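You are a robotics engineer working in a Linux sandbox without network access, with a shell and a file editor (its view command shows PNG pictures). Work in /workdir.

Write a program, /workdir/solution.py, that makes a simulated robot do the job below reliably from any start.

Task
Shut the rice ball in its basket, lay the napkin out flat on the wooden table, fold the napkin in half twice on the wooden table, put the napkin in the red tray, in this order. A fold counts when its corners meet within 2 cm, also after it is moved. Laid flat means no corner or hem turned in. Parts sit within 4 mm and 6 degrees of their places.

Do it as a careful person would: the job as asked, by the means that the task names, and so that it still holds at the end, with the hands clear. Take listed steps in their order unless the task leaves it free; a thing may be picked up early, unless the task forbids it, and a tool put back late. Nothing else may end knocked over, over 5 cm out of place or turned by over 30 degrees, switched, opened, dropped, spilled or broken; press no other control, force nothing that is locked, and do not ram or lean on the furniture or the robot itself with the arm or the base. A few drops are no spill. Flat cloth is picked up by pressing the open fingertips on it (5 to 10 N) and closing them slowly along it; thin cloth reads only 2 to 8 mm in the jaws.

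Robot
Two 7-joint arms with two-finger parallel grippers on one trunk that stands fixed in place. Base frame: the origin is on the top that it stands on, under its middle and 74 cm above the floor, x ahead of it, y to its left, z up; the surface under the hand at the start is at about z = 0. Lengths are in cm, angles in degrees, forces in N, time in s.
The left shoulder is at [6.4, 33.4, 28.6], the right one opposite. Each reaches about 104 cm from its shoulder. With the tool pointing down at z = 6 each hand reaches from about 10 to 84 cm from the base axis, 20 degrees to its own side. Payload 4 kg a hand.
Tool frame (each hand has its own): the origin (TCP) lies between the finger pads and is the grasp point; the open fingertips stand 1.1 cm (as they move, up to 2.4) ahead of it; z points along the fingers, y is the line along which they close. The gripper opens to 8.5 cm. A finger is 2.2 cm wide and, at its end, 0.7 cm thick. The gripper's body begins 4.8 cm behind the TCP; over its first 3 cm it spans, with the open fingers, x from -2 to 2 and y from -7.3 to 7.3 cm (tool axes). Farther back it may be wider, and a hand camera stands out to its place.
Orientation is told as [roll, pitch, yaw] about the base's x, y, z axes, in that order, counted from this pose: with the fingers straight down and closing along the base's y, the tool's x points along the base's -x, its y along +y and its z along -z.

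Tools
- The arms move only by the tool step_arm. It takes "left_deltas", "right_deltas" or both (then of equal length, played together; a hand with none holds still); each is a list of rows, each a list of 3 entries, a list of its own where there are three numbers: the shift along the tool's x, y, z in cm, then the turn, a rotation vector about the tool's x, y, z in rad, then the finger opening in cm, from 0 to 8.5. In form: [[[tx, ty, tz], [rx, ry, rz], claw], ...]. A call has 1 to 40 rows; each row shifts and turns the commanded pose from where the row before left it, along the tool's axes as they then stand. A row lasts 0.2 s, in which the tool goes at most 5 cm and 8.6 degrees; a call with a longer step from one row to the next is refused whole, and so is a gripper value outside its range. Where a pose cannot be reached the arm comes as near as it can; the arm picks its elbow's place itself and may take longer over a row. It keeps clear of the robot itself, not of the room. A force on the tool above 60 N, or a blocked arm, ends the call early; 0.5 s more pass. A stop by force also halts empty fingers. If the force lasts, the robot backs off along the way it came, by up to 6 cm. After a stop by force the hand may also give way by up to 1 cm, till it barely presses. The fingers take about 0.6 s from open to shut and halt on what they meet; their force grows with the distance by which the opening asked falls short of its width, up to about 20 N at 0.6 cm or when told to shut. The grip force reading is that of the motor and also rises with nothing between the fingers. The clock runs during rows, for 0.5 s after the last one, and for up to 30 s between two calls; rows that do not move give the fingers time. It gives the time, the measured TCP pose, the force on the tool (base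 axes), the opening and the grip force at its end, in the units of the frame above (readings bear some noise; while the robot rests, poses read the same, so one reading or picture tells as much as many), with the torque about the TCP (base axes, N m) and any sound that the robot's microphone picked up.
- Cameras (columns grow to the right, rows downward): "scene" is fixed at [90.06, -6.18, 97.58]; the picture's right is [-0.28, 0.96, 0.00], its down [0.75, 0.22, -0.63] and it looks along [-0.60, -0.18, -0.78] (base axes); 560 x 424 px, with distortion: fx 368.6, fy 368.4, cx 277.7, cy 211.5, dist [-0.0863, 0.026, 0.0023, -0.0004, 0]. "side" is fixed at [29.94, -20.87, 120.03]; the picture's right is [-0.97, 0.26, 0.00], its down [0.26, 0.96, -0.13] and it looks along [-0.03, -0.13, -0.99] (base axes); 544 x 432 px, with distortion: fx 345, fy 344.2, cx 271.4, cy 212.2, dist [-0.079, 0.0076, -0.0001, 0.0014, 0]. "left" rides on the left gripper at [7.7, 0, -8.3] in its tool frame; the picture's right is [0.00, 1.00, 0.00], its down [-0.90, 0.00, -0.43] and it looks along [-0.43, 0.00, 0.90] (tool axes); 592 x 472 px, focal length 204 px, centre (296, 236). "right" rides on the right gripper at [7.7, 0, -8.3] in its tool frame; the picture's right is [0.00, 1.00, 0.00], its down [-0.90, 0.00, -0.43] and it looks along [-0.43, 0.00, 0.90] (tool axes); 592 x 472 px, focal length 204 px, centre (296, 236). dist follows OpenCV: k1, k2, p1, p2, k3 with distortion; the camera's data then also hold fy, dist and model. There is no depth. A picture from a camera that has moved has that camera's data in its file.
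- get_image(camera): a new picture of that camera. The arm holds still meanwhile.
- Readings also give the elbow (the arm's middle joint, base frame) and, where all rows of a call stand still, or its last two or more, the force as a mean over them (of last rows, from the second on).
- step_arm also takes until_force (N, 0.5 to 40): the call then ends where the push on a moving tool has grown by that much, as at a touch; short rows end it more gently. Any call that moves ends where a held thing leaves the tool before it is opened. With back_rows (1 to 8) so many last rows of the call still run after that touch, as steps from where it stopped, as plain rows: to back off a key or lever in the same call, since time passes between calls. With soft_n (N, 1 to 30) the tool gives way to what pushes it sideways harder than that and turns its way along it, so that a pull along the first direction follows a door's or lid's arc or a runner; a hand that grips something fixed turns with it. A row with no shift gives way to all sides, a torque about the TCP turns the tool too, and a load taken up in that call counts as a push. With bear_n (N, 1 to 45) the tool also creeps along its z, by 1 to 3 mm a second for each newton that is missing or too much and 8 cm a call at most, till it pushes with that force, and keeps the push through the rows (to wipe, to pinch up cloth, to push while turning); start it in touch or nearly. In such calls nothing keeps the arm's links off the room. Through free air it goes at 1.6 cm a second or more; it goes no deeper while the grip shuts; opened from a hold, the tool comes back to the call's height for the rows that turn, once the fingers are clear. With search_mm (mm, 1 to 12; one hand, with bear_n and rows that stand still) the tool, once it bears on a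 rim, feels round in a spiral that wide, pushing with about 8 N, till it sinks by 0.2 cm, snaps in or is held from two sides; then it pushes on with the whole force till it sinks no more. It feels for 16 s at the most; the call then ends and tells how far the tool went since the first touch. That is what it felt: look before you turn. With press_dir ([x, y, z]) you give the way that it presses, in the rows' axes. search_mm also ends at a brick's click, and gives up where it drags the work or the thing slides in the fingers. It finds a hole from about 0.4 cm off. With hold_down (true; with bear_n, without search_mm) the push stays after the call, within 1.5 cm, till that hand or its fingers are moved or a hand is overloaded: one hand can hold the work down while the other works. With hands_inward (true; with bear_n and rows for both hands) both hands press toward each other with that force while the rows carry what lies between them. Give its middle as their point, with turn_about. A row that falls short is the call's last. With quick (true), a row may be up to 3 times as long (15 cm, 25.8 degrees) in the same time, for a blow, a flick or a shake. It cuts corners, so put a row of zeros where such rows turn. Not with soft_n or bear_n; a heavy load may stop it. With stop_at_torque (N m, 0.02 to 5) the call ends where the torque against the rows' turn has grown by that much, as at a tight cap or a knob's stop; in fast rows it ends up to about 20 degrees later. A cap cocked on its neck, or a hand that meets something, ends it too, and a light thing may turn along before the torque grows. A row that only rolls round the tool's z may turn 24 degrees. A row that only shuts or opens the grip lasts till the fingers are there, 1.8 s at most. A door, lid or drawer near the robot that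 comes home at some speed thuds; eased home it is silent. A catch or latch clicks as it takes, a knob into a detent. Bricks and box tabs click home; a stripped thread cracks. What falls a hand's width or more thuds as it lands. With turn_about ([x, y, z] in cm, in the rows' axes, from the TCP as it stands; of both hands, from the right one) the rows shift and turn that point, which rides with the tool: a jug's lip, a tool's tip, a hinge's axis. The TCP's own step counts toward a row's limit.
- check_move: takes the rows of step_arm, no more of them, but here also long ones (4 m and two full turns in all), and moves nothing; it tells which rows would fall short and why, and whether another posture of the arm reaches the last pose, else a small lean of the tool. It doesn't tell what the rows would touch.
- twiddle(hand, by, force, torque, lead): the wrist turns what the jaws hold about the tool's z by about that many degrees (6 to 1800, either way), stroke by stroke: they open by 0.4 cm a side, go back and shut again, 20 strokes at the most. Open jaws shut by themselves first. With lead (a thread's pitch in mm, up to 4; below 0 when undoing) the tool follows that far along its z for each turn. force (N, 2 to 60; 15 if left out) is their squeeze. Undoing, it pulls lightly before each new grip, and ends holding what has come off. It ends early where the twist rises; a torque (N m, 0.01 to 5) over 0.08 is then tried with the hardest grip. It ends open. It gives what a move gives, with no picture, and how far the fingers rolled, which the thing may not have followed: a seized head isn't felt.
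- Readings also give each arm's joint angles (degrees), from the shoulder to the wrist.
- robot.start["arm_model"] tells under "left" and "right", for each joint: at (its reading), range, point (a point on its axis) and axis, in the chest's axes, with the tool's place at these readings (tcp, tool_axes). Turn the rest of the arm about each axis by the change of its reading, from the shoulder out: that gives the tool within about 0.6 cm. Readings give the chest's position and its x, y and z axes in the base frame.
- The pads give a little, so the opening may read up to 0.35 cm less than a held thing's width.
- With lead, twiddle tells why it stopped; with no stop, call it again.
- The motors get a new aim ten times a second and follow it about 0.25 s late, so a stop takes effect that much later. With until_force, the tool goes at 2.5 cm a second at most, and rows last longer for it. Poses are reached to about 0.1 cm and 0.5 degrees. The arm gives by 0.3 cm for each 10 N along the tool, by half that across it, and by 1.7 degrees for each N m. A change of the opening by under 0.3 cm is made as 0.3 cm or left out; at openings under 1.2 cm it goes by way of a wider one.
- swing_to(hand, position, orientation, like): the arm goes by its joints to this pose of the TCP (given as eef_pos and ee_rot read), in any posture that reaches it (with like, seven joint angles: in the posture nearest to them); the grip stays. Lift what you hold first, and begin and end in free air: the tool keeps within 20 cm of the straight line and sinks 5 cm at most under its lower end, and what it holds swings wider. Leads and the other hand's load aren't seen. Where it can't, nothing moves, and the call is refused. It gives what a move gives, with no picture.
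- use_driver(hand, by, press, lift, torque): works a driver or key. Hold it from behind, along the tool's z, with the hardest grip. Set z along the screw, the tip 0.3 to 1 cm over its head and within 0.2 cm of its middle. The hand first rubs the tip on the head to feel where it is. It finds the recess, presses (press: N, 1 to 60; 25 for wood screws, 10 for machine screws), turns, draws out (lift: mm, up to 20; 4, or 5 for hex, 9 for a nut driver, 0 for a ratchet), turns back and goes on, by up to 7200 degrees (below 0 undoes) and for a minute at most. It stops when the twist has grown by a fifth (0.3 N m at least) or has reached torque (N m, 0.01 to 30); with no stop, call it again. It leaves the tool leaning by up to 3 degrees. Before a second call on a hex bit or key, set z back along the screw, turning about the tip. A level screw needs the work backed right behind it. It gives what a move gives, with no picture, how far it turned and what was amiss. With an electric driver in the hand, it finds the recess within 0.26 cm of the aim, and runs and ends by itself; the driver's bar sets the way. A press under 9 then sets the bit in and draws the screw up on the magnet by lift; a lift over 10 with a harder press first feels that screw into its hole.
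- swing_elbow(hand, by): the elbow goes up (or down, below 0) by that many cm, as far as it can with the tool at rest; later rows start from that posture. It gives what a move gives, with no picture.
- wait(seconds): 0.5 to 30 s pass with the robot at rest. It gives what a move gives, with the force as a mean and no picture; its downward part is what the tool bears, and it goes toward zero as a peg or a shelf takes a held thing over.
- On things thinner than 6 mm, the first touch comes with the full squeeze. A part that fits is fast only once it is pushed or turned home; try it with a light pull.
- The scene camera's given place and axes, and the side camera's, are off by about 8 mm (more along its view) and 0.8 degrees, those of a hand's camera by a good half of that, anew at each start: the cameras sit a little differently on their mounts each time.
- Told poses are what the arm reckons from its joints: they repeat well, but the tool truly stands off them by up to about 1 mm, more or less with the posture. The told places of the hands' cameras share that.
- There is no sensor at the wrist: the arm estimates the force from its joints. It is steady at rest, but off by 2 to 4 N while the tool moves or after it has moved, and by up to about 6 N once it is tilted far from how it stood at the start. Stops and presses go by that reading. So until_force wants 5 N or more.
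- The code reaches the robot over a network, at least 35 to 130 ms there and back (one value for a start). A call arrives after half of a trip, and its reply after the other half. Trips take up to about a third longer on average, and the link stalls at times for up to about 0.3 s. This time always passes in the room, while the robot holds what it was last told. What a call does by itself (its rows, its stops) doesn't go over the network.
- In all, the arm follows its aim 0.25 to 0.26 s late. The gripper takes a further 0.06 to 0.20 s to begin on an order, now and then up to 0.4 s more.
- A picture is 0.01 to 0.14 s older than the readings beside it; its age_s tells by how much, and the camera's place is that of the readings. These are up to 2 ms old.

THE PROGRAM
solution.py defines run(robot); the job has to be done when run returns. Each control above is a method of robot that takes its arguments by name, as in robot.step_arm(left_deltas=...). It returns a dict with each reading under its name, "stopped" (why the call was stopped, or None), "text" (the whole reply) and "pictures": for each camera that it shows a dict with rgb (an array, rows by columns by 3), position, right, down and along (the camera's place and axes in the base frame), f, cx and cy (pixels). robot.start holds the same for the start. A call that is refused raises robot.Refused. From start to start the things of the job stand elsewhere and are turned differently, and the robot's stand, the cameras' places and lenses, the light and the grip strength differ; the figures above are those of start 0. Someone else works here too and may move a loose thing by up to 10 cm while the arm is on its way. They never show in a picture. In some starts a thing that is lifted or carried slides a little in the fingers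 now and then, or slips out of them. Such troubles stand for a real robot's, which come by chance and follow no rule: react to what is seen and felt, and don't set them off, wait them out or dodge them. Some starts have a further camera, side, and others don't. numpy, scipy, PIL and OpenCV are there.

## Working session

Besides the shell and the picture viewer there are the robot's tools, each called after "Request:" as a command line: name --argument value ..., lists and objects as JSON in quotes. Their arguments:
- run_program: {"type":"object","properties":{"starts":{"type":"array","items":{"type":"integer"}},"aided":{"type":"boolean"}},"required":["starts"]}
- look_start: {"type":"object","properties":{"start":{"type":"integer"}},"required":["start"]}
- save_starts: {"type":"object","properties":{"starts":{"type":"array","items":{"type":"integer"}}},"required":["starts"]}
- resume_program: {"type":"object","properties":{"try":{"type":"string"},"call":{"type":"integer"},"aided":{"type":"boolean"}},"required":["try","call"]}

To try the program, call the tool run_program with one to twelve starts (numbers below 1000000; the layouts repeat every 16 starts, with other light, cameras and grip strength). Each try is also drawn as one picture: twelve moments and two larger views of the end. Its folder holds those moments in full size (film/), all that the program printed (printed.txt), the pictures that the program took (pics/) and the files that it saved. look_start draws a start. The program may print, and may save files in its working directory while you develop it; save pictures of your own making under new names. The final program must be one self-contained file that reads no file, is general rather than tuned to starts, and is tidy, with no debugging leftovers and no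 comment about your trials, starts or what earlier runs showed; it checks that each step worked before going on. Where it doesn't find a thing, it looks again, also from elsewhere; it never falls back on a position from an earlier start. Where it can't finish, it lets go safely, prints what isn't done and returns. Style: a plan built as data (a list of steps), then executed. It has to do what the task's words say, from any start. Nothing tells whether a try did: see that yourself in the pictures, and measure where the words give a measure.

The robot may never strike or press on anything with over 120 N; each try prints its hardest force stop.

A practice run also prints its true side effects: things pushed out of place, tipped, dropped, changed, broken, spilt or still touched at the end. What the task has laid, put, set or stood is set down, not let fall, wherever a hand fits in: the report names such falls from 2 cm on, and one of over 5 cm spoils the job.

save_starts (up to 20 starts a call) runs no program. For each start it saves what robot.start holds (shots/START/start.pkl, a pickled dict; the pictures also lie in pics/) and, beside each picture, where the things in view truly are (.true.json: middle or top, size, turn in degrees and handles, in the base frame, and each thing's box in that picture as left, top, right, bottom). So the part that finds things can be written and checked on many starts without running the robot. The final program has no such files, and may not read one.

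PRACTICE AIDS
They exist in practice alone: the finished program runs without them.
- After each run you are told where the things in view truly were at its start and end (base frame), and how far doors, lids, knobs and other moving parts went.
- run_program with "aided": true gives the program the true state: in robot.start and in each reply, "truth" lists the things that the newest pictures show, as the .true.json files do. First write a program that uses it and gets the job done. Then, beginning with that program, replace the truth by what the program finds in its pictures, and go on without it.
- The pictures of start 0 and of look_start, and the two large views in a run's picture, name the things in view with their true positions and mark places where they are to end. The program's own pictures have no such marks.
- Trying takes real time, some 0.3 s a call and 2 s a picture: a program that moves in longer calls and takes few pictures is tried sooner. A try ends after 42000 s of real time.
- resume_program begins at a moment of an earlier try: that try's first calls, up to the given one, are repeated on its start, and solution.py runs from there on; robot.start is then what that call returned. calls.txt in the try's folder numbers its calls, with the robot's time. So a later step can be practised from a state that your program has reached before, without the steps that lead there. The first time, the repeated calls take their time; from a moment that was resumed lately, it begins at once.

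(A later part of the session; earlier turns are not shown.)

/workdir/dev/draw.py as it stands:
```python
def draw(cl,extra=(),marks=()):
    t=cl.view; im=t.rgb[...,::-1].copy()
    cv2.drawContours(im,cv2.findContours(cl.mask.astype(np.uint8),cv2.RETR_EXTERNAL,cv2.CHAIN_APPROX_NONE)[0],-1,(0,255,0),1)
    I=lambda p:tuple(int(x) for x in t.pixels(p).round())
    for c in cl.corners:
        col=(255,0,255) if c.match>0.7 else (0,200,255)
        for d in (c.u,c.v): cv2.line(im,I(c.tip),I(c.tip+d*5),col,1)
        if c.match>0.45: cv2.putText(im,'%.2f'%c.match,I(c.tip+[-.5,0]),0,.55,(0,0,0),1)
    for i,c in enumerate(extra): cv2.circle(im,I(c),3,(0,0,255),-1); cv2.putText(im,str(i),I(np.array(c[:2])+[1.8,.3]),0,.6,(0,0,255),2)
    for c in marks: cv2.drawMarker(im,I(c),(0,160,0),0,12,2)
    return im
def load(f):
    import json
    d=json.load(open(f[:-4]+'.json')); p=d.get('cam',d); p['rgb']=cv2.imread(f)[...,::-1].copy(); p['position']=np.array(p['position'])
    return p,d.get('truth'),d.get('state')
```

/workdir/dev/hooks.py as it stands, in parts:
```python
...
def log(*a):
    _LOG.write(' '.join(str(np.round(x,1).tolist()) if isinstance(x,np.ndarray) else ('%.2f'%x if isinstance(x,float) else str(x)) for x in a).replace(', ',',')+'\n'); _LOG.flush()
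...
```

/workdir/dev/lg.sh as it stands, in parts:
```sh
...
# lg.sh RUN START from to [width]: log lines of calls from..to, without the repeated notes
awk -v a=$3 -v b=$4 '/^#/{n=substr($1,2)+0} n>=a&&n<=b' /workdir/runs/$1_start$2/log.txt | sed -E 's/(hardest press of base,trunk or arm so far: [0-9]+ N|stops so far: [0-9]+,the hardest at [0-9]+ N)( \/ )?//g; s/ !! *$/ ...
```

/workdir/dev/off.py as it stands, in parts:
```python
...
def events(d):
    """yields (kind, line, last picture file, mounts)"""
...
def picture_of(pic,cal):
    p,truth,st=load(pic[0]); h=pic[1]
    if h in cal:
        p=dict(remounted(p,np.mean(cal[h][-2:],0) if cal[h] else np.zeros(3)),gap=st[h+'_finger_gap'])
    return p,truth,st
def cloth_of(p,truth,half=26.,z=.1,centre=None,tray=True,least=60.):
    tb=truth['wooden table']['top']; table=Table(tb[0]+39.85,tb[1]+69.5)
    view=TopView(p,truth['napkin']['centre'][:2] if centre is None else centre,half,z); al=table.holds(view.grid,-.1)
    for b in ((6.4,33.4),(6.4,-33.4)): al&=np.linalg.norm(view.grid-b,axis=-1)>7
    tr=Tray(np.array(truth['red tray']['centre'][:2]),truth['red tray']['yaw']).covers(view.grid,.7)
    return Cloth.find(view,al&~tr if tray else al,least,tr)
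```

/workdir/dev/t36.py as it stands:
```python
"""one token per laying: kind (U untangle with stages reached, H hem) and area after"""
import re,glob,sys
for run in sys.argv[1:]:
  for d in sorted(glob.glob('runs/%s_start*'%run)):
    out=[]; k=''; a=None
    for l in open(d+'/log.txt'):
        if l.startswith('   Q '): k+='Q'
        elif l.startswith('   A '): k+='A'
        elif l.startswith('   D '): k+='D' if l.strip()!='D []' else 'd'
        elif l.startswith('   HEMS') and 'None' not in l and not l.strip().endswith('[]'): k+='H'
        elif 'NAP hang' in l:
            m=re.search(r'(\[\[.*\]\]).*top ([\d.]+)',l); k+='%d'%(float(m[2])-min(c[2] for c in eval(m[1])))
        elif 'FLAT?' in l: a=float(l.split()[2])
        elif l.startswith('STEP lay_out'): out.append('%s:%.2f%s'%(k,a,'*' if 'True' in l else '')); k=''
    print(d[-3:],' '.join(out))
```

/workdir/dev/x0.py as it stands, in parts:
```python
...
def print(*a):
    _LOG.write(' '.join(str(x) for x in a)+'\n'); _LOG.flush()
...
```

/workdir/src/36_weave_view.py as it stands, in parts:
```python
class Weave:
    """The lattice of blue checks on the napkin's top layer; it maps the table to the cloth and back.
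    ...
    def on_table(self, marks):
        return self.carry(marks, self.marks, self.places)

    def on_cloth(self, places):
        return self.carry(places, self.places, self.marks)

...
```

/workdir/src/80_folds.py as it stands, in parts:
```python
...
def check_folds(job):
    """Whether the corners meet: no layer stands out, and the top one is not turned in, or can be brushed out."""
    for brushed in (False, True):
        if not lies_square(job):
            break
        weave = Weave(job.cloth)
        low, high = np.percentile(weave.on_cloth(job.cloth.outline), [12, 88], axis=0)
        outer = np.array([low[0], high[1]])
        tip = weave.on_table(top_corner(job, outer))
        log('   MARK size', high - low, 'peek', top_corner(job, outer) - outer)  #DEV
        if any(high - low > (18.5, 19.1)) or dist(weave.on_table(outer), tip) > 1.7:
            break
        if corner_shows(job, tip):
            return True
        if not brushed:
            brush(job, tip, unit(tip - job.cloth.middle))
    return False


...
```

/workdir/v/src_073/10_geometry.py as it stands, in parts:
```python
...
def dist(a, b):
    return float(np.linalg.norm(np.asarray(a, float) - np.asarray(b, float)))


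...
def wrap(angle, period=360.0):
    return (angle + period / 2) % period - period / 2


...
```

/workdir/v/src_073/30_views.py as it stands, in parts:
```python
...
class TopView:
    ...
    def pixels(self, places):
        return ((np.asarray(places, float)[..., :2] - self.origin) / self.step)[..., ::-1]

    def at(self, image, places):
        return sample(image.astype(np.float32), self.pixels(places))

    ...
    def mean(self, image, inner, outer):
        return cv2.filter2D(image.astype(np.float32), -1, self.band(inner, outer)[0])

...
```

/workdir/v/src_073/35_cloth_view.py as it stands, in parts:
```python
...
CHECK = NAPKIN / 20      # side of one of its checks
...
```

Request:
run_program --starts '[184,185,186,187,188,189,190,191,192,193,194,195]' --aided true

```text
start 184: the program ran to its end; ended at 556 s after 265 calls; force stops 0; side effects: none; picture: runs/075_start184/film.png
truly, at the start (base frame, cm): rice basket middle [43.1, -49.0, 4.0], turned 123.0 degrees; sticky rice ball middle [48.7, -63.7, 3.2], turned 20.0 degrees; woven lid middle [40.3, -83.8, 3.6], turned 51.0 degrees; napkin middle [21.2, -77.9, 1.6], its own corners [[25.7, -77.8, 0.1], [26.7, -87.9, 1.8], [17.1, -89.8, 0.1], [12.7, -62.8, 0.3]], 36% lying open; wooden table top [16.5, -22.5, 0.0], turned -90.0 degrees; rice tray top [35.8, 3.7, 0.4], turned 58.0 degrees; red tray middle [35.8, 3.7, 1.0], turned 58.0 degrees; rice board middle [43.3, -70.4, 0.5], turned 82.0 degrees
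truly, at the end (base frame, cm): rice basket middle [43.2, -48.9, 4.0], turned 123.0 degrees; sticky rice ball middle [43.2, -49.0, 5.6], turned 21.0 degrees; woven lid middle [43.2, -49.0, 7.6], turned 50.0 degrees; napkin middle [37.4, 3.5, 0.9], its own corners [[48.7, 5.4, 1.2], [48.8, 6.2, 1.3], [48.4, 5.8, 1.0], [47.8, 6.6, 0.7]], 25% lying open; wooden table top [16.5, -22.5, 0.0], turned -90.0 degrees; rice tray top [35.9, 3.8, 0.4], turned 58.0 degrees; red tray middle [35.9, 3.8, 1.0], turned 58.0 degrees; rice board middle [43.3, -70.4, 0.5], turned 82.0 degrees
Done.

start 185: the program ran to its end; ended at 483 s after 236 calls; force stops 0; side effects: none; picture: runs/075_start185/film.png
truly, at the start (base frame, cm): rice basket middle [47.6, -50.3, 4.0], turned 71.0 degrees; sticky rice ball middle [34.3, -62.6, 2.8], turned 140.0 degrees; woven lid middle [42.9, -81.6, 3.7], turned -61.0 degrees; napkin middle [22.9, -78.9, 1.9], its own corners [[25.2, -76.0, 0.1], [30.4, -81.4, 0.1], [21.3, -89.6, 0.1], [10.5, -69.2, 0.1]], 33% lying open; wooden table top [16.5, -22.5, 0.0], turned -90.0 degrees; rice tray top [39.4, 4.1, 0.4], turned 102.0 degrees; red tray middle [39.4, 4.1, 1.0], turned 102.0 degrees; rice board middle [41.2, -69.9, 0.5], turned 90.0 degrees
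truly, at the end (base frame, cm): rice basket middle [48.1, -50.2, 4.0], turned 73.0 degrees; sticky rice ball middle [48.8, -49.9, 5.6], turned 144.0 degrees; woven lid middle [48.2, -50.2, 7.6], turned -56.0 degrees; napkin middle [40.8, 5.4, 0.9], its own corners [[47.1, 14.3, 1.6], [46.2, 13.9, 1.3], [47.0, 14.5, 0.8], [46.6, 14.8, 0.5]], 25% lying open; wooden table top [16.5, -22.5, 0.0], turned -90.0 degrees; rice tray top [39.3, 4.3, 0.4], turned 101.0 degrees; red tray middle [39.3, 4.3, 1.0], turned 101.0 degrees; rice board middle [41.2, -69.7, 0.5], turned 89.0 degrees
Done.

start 186: the program ran to its end; ended at 489 s after 236 calls; force stops 0; side effects: none; picture: runs/075_start186/film.png
truly, at the start (base frame, cm): rice basket middle [46.6, -53.7, 4.0], turned -172.0 degrees; sticky rice ball middle [38.7, -68.2, 2.3], turned -171.0 degrees; woven lid middle [38.1, -87.2, 3.6], turned -131.0 degrees; napkin middle [19.4, -83.9, 1.7], its own corners [[22.5, -81.3, 0.1], [30.0, -86.2, 1.6], [20.4, -93.1, 0.1], [5.0, -76.0, 0.1]], 32% lying open; wooden table top [16.5, -27.5, 0.0], turned -90.0 degrees; rice tray top [39.9, -0.4, 0.4], turned 92.0 degrees; red tray middle [39.9, -0.4, 1.0], turned 92.0 degrees
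truly, at the end (base frame, cm): rice basket middle [46.6, -53.6, 4.0], turned -171.0 degrees; sticky rice ball middle [46.7, -53.5, 5.6], turned -171.0 degrees; woven lid middle [46.6, -53.7, 7.6], turned -133.0 degrees; napkin middle [41.1, -0.1, 0.7], its own corners [[48.7, 9.0, 0.5], [48.8, 9.2, 0.6], [48.8, 8.8, 0.8], [48.6, 8.6, 1.2]], 25% lying open; wooden table top [16.5, -27.5, 0.0], turned -90.0 degrees; rice tray top [39.5, -0.7, 0.4], turned 92.0 degrees; red tray middle [39.5, -0.7, 1.0], turned 92.0 degrees
Done.

start 187: the program ran to its end; ended at 559 s after 278 calls; force stops 0; side effects: none; picture: runs/075_start187/film.png
truly, at the start (base frame, cm): rice basket middle [43.1, -51.7, 4.0], turned 162.0 degrees; sticky rice ball middle [46.4, -71.5, 2.2], turned 29.0 degrees; woven lid middle [33.0, -87.1, 3.6], turned -70.0 degrees; napkin middle [10.0, -80.6, 1.8], its own corners [[14.1, -78.3, 0.1], [18.7, -86.1, 0.8], [10.5, -91.1, 0.1], [-2.4, -70.8, 0.1]], 28% lying open; wooden table top [11.5, -27.5, 0.0], turned -90.0 degrees; rice tray top [31.5, -5.9, 0.4], turned 81.0 degrees; red tray middle [31.5, -5.9, 1.0], turned 81.0 degrees; rice board middle [38.6, -76.8, 0.5], turned 96.0 degrees
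truly, at the end (base frame, cm): rice basket middle [43.1, -51.8, 4.0], turned 162.0 degrees; sticky rice ball middle [43.0, -52.0, 5.6], turned 32.0 degrees; woven lid middle [43.1, -51.9, 7.6], turned -77.0 degrees; napkin middle [33.1, -6.2, 0.9], its own corners [[41.8, 1.2, 0.7], [40.9, 2.3, 1.1], [40.5, 2.1, 1.6], [41.3, 1.3, 0.6]], 25% lying open; wooden table top [11.5, -27.5, 0.0], turned -90.0 degrees; rice tray top [31.0, -5.9, 0.4], turned 81.0 degrees; red tray middle [31.0, -5.9, 1.0], turned 81.0 degrees
Done.

start 188: the program ran to its end; ended at 545 s after 285 calls; force stops 0; side effects: none; picture: runs/075_start188/film.png
truly, at the start (base frame, cm): rice basket middle [50.1, -47.3, 4.0], turned -20.0 degrees; sticky rice ball middle [38.7, -60.2, 2.9], turned 66.0 degrees; woven lid middle [41.2, -76.9, 3.6], turned 2.0 degrees; napkin middle [16.5, -79.9, 1.7], its own corners [[21.2, -77.9, 0.1], [23.5, -87.3, 1.8], [14.1, -89.0, 0.1], [4.7, -68.6, 0.4]], 31% lying open; wooden table top [16.5, -22.5, 0.0], turned -90.0 degrees; rice tray top [38.4, 3.4, 0.4], turned 89.0 degrees; red tray middle [38.4, 3.4, 1.0], turned 89.0 degrees; rice board middle [46.2, -66.9, 0.5], turned 96.0 degrees
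truly, at the end (base frame, cm): rice basket middle [50.3, -47.2, 4.0], turned -20.0 degrees; sticky rice ball middle [51.2, -47.1, 5.6], turned 63.0 degrees; woven lid middle [50.2, -47.2, 7.6], turned 0.0 degrees; napkin middle [41.0, 3.8, 0.7], its own corners [[49.7, 11.6, 0.5], [49.7, 12.1, 0.9], [48.8, 12.7, 0.6], [48.8, 12.5, 1.4]], 26% lying open; wooden table top [16.5, -22.5, 0.0], turned -90.0 degrees; rice tray top [38.0, 3.5, 0.4], turned 89.0 degrees; red tray middle [38.0, 3.5, 1.0], turned 89.0 degrees; rice board middle [46.2, -66.9, 0.5], turned 96.0 degrees
Done.

start 189: the program ran to its end; ended at 573 s after 269 calls; force stops 0; side effects: none; picture: runs/075_start189/film.png
truly, at the start (base frame, cm): rice basket middle [44.1, -49.5, 4.0], turned 44.0 degrees; sticky rice ball middle [35.6, -70.7, 2.2], turned 14.0 degrees; woven lid middle [48.5, -80.7, 3.7], turned -70.0 degrees; napkin middle [17.0, -73.2, 1.7], its own corners [[20.6, -71.5, 0.1], [27.1, -75.1, 1.2], [15.2, -84.8, 0.1], [4.3, -62.5, 0.1]], 33% lying open; wooden table top [16.5, -22.5, 0.0], turned -90.0 degrees; rice tray top [35.5, 1.9, 0.4], turned 100.0 degrees; red tray middle [35.5, 1.9, 1.0], turned 100.0 degrees; rice board middle [45.5, -70.0, 0.5], turned 90.0 degrees
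truly, at the end (base frame, cm): rice basket middle [44.1, -49.5, 4.0], turned 44.0 degrees; sticky rice ball middle [44.0, -49.3, 5.6], turned 9.0 degrees; woven lid middle [44.1, -49.5, 7.6], turned -76.0 degrees; napkin middle [36.6, 2.2, 0.7], its own corners [[42.3, 12.7, 0.5], [42.5, 12.7, 0.8], [42.3, 13.0, 0.8], [42.2, 12.8, 0.6]], 26% lying open; wooden table top [16.5, -22.5, 0.0], turned -90.0 degrees; rice tray top [35.2, 2.1, 0.4], turned 102.0 degrees; red tray middle [35.2, 2.1, 1.0], turned 102.0 degrees; rice board middle [45.5, -70.0, 0.5], turned 90.0 degrees
Done.

start 190: the program ran to its end; ended at 1104 s after 533 calls; force stops 0; side effects: none; picture: runs/075_start190/film.png
truly, at the start (base frame, cm): rice basket middle [44.6, -47.0, 4.0], turned -78.0 degrees; sticky rice ball middle [39.0, -59.2, 2.2], turned 13.0 degrees; woven lid middle [41.6, -77.0, 3.8], turned -23.0 degrees; napkin middle [15.9, -76.6, 1.7], its own corners [[21.6, -75.3, 0.9], [22.4, -84.8, 1.0], [11.9, -87.3, 0.1], [10.2, -61.2, 0.1]], 34% lying open; wooden table top [16.5, -22.5, 0.0], turned -90.0 degrees; rice tray top [36.5, 2.0, 0.4], turned 79.0 degrees; red tray middle [36.5, 2.0, 1.0], turned 79.0 degrees
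truly, at the end (base frame, cm): rice basket middle [44.6, -47.2, 4.0], turned -77.0 degrees; sticky rice ball middle [44.6, -47.2, 5.6], turned 12.0 degrees; woven lid middle [44.6, -47.3, 7.6], turned -22.0 degrees; napkin middle [38.5, 1.9, 0.9], its own corners [[47.2, 8.7, 1.5], [45.4, 7.5, 1.8], [47.9, 8.9, 0.7], [46.2, 9.2, 0.6]], 25% lying open; wooden table top [16.5, -22.5, 0.0], turned -90.0 degrees; rice tray top [36.3, 2.0, 0.4], turned 79.0 degrees; red tray middle [36.3, 2.0, 1.0], turned 79.0 degrees; rice board middle [47.3, -70.3, 0.5], turned 86.0 degrees
Done.

start 191: the program ran to its end; ended at 1343 s after 651 calls; force stops 0; side effects: none; picture: runs/075_start191/film.png
truly, at the start (base frame, cm): rice basket middle [50.4, -50.7, 4.0], turned 79.0 degrees; sticky rice ball middle [34.5, -63.5, 3.2], turned -32.0 degrees; woven lid middle [35.6, -81.6, 3.6], turned -128.0 degrees; napkin middle [12.5, -75.2, 1.7], its own corners [[17.6, -72.9, 0.1], [19.5, -83.6, 1.8], [6.5, -83.6, 0.1], [2.0, -63.6, 0.2]], 32% lying open; wooden table top [16.5, -22.5, 0.0], turned -90.0 degrees; rice tray top [38.1, 1.3, 0.4], turned 91.0 degrees; red tray middle [38.1, 1.3, 1.0], turned 91.0 degrees; salad leaflet middle [11.1, -119.0, 13.3], turned 90.0 degrees; rice board middle [41.0, -71.1, 0.5], turned 103.0 degrees
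truly, at the end (base frame, cm): rice basket middle [50.7, -50.5, 4.0], turned 79.0 degrees; sticky rice ball middle [50.8, -50.5, 5.6], turned -31.0 degrees; woven lid middle [50.6, -50.6, 7.6], turned -127.0 degrees; napkin middle [39.7, 1.7, 0.8], its own corners [[46.6, 11.3, 1.0], [46.8, 10.4, 2.2], [47.1, 9.6, 1.4], [47.1, 9.7, 1.5]], 25% lying open; wooden table top [16.5, -22.5, 0.0], turned -90.0 degrees; rice tray top [37.5, 1.7, 0.4], turned 91.0 degrees; red tray middle [37.5, 1.7, 1.0], turned 91.0 degrees; rice board middle [41.0, -71.1, 0.5], turned 103.0 degrees
Done.

start 192: the program ran to its end; ended at 611 s after 302 calls; force stops 0; side effects: none; picture: runs/075_start192/film.png
truly, at the start (base frame, cm): rice basket middle [42.8, -52.2, 4.0], turned 108.0 degrees; sticky rice ball middle [53.8, -67.6, 2.8], turned 100.0 degrees; woven lid middle [36.8, -77.9, 3.7], turned -43.0 degrees; napkin middle [16.2, -72.6, 1.8], its own corners [[19.8, -67.7, 0.1], [25.5, -76.9, 1.8], [16.2, -82.4, 0.1], [0.8, -65.4, 0.2]], 35% lying open; wooden table top [16.5, -22.5, 0.0], turned -90.0 degrees; rice tray top [35.7, 5.5, 0.4], turned 95.0 degrees; red tray middle [35.7, 5.5, 1.0], turned 95.0 degrees
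truly, at the end (base frame, cm): rice basket middle [42.8, -52.2, 4.0], turned 108.0 degrees; sticky rice ball middle [42.4, -51.9, 5.6], turned 102.0 degrees; woven lid middle [42.8, -52.3, 7.6], turned -45.0 degrees; napkin middle [36.4, 5.5, 0.7], its own corners [[43.9, 15.2, 0.7], [43.6, 14.1, 1.1], [43.4, 14.9, 1.3], [43.7, 15.1, 0.8]], 26% lying open; wooden table top [16.5, -22.5, 0.0], turned -90.0 degrees; rice tray top [35.3, 5.7, 0.4], turned 95.0 degrees; red tray middle [35.3, 5.7, 1.0], turned 95.0 degrees
Done.

start 193: the program ran to its end; ended at 518 s after 252 calls; force stops 0; side effects: none; picture: runs/075_start193/film.png
truly, at the start (base frame, cm): rice basket middle [45.5, -45.8, 4.0], turned -148.0 degrees; sticky rice ball middle [55.3, -66.9, 2.2], turned -6.0 degrees; woven lid middle [43.1, -77.4, 3.6], turned -57.0 degrees; napkin middle [18.8, -71.6, 1.8], its own corners [[21.5, -67.8, 0.1], [28.7, -72.0, 2.2], [21.7, -83.9, 0.1], [6.1, -66.1, 0.1]], 37% lying open; wooden table top [16.5, -17.5, 0.0], turned -90.0 degrees; rice tray top [38.3, 9.1, 0.4], turned 78.0 degrees; red tray middle [38.3, 9.1, 1.0], turned 78.0 degrees; rice board middle [47.2, -65.7, 0.5], turned 82.0 degrees
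truly, at the end (base frame, cm): rice basket middle [45.6, -45.8, 4.0], turned -147.0 degrees; sticky rice ball middle [45.3, -45.7, 5.6], turned -4.0 degrees; woven lid middle [45.5, -45.8, 7.6], turned -53.0 degrees; napkin middle [39.2, 9.0, 0.6], its own corners [[48.7, 15.8, 1.1], [49.0, 16.1, 0.9], [49.1, 15.8, 1.0], [49.3, 15.8, 0.5]], 26% lying open; wooden table top [16.5, -17.5, 0.0], turned -90.0 degrees; rice tray top [37.9, 9.4, 0.4], turned 77.0 degrees; red tray middle [37.9, 9.4, 1.0], turned 77.0 degrees; rice board middle [47.2, -65.7, 0.5], turned 82.0 degrees
Done.

start 194: the program ran to its end; ended at 858 s after 429 calls; force stops 0; side effects: none; picture: runs/075_start194/film.png
truly, at the start (base frame, cm): rice basket middle [43.6, -55.7, 4.0], turned 107.0 degrees; sticky rice ball middle [36.9, -66.2, 2.2], turned 1.0 degrees; woven lid middle [37.5, -85.1, 3.6], turned 150.0 degrees; napkin middle [15.5, -86.2, 1.7], its own corners [[20.6, -82.9, 0.1], [25.5, -90.4, 0.8], [16.0, -95.5, 0.1], [3.2, -81.4, 0.1]], 33% lying open; wooden table top [16.5, -27.5, 0.0], turned -90.0 degrees; rice tray top [37.8, -6.6, 0.4], turned 113.0 degrees; red tray middle [37.8, -6.6, 1.0], turned 113.0 degrees; rice board middle [45.8, -77.3, 0.5], turned 90.0 degrees
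truly, at the end (base frame, cm): rice basket middle [43.8, -55.7, 4.0], turned 107.0 degrees; sticky rice ball middle [43.8, -55.7, 5.6], turned 0.0 degrees; woven lid middle [43.8, -55.9, 7.6], turned 157.0 degrees; napkin middle [38.6, -6.0, 0.7], its own corners [[44.4, 3.3, 1.8], [43.3, 4.9, 0.8], [42.8, 4.9, 1.0], [43.2, 4.7, 0.9]], 26% lying open; wooden table top [16.5, -27.5, 0.0], turned -90.0 degrees; rice tray top [37.6, -6.9, 0.4], turned 114.0 degrees; red tray middle [37.6, -6.9, 1.0], turned 114.0 degrees
Done.

start 195: the program ran to its end; ended at 477 s after 236 calls; force stops 0; side effects: none; picture: runs/075_start195/film.png
truly, at the start (base frame, cm): rice basket middle [45.6, -49.8, 4.0], turned -93.0 degrees; sticky rice ball middle [44.6, -64.0, 3.2], turned -109.0 degrees; woven lid middle [38.7, -77.8, 3.9], turned 124.0 degrees; napkin middle [20.2, -77.7, 1.7], its own corners [[24.9, -76.5, 0.1], [29.3, -81.7, 1.8], [21.9, -93.3, 0.1], [5.9, -72.1, 0.1]], 34% lying open; wooden table top [16.5, -22.5, 0.0], turned -90.0 degrees; rice tray top [35.6, 5.2, 0.4], turned 79.0 degrees; rice board middle [41.5, -69.5, 0.5], turned 90.0 degrees; red tray middle [35.6, 5.2, 1.0], turned 79.0 degrees
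truly, at the end (base frame, cm): rice basket middle [45.6, -49.8, 4.0], turned -93.0 degrees; sticky rice ball middle [45.5, -49.6, 5.6], turned -110.0 degrees; woven lid middle [45.6, -49.8, 7.6], turned 125.0 degrees; napkin middle [36.7, 4.7, 0.9], its own corners [[45.8, 11.8, 0.5], [45.9, 12.2, 0.8], [45.7, 11.9, 1.1], [45.3, 12.0, 0.5]], 24% lying open; wooden table top [16.5, -22.5, 0.0], turned -90.0 degrees; rice tray top [35.3, 5.1, 0.4], turned 78.0 degrees; red tray middle [35.3, 5.1, 1.0], turned 78.0 degrees; rice board middle [41.5, -69.5, 0.5], turned 90.0 degrees
Done.
```

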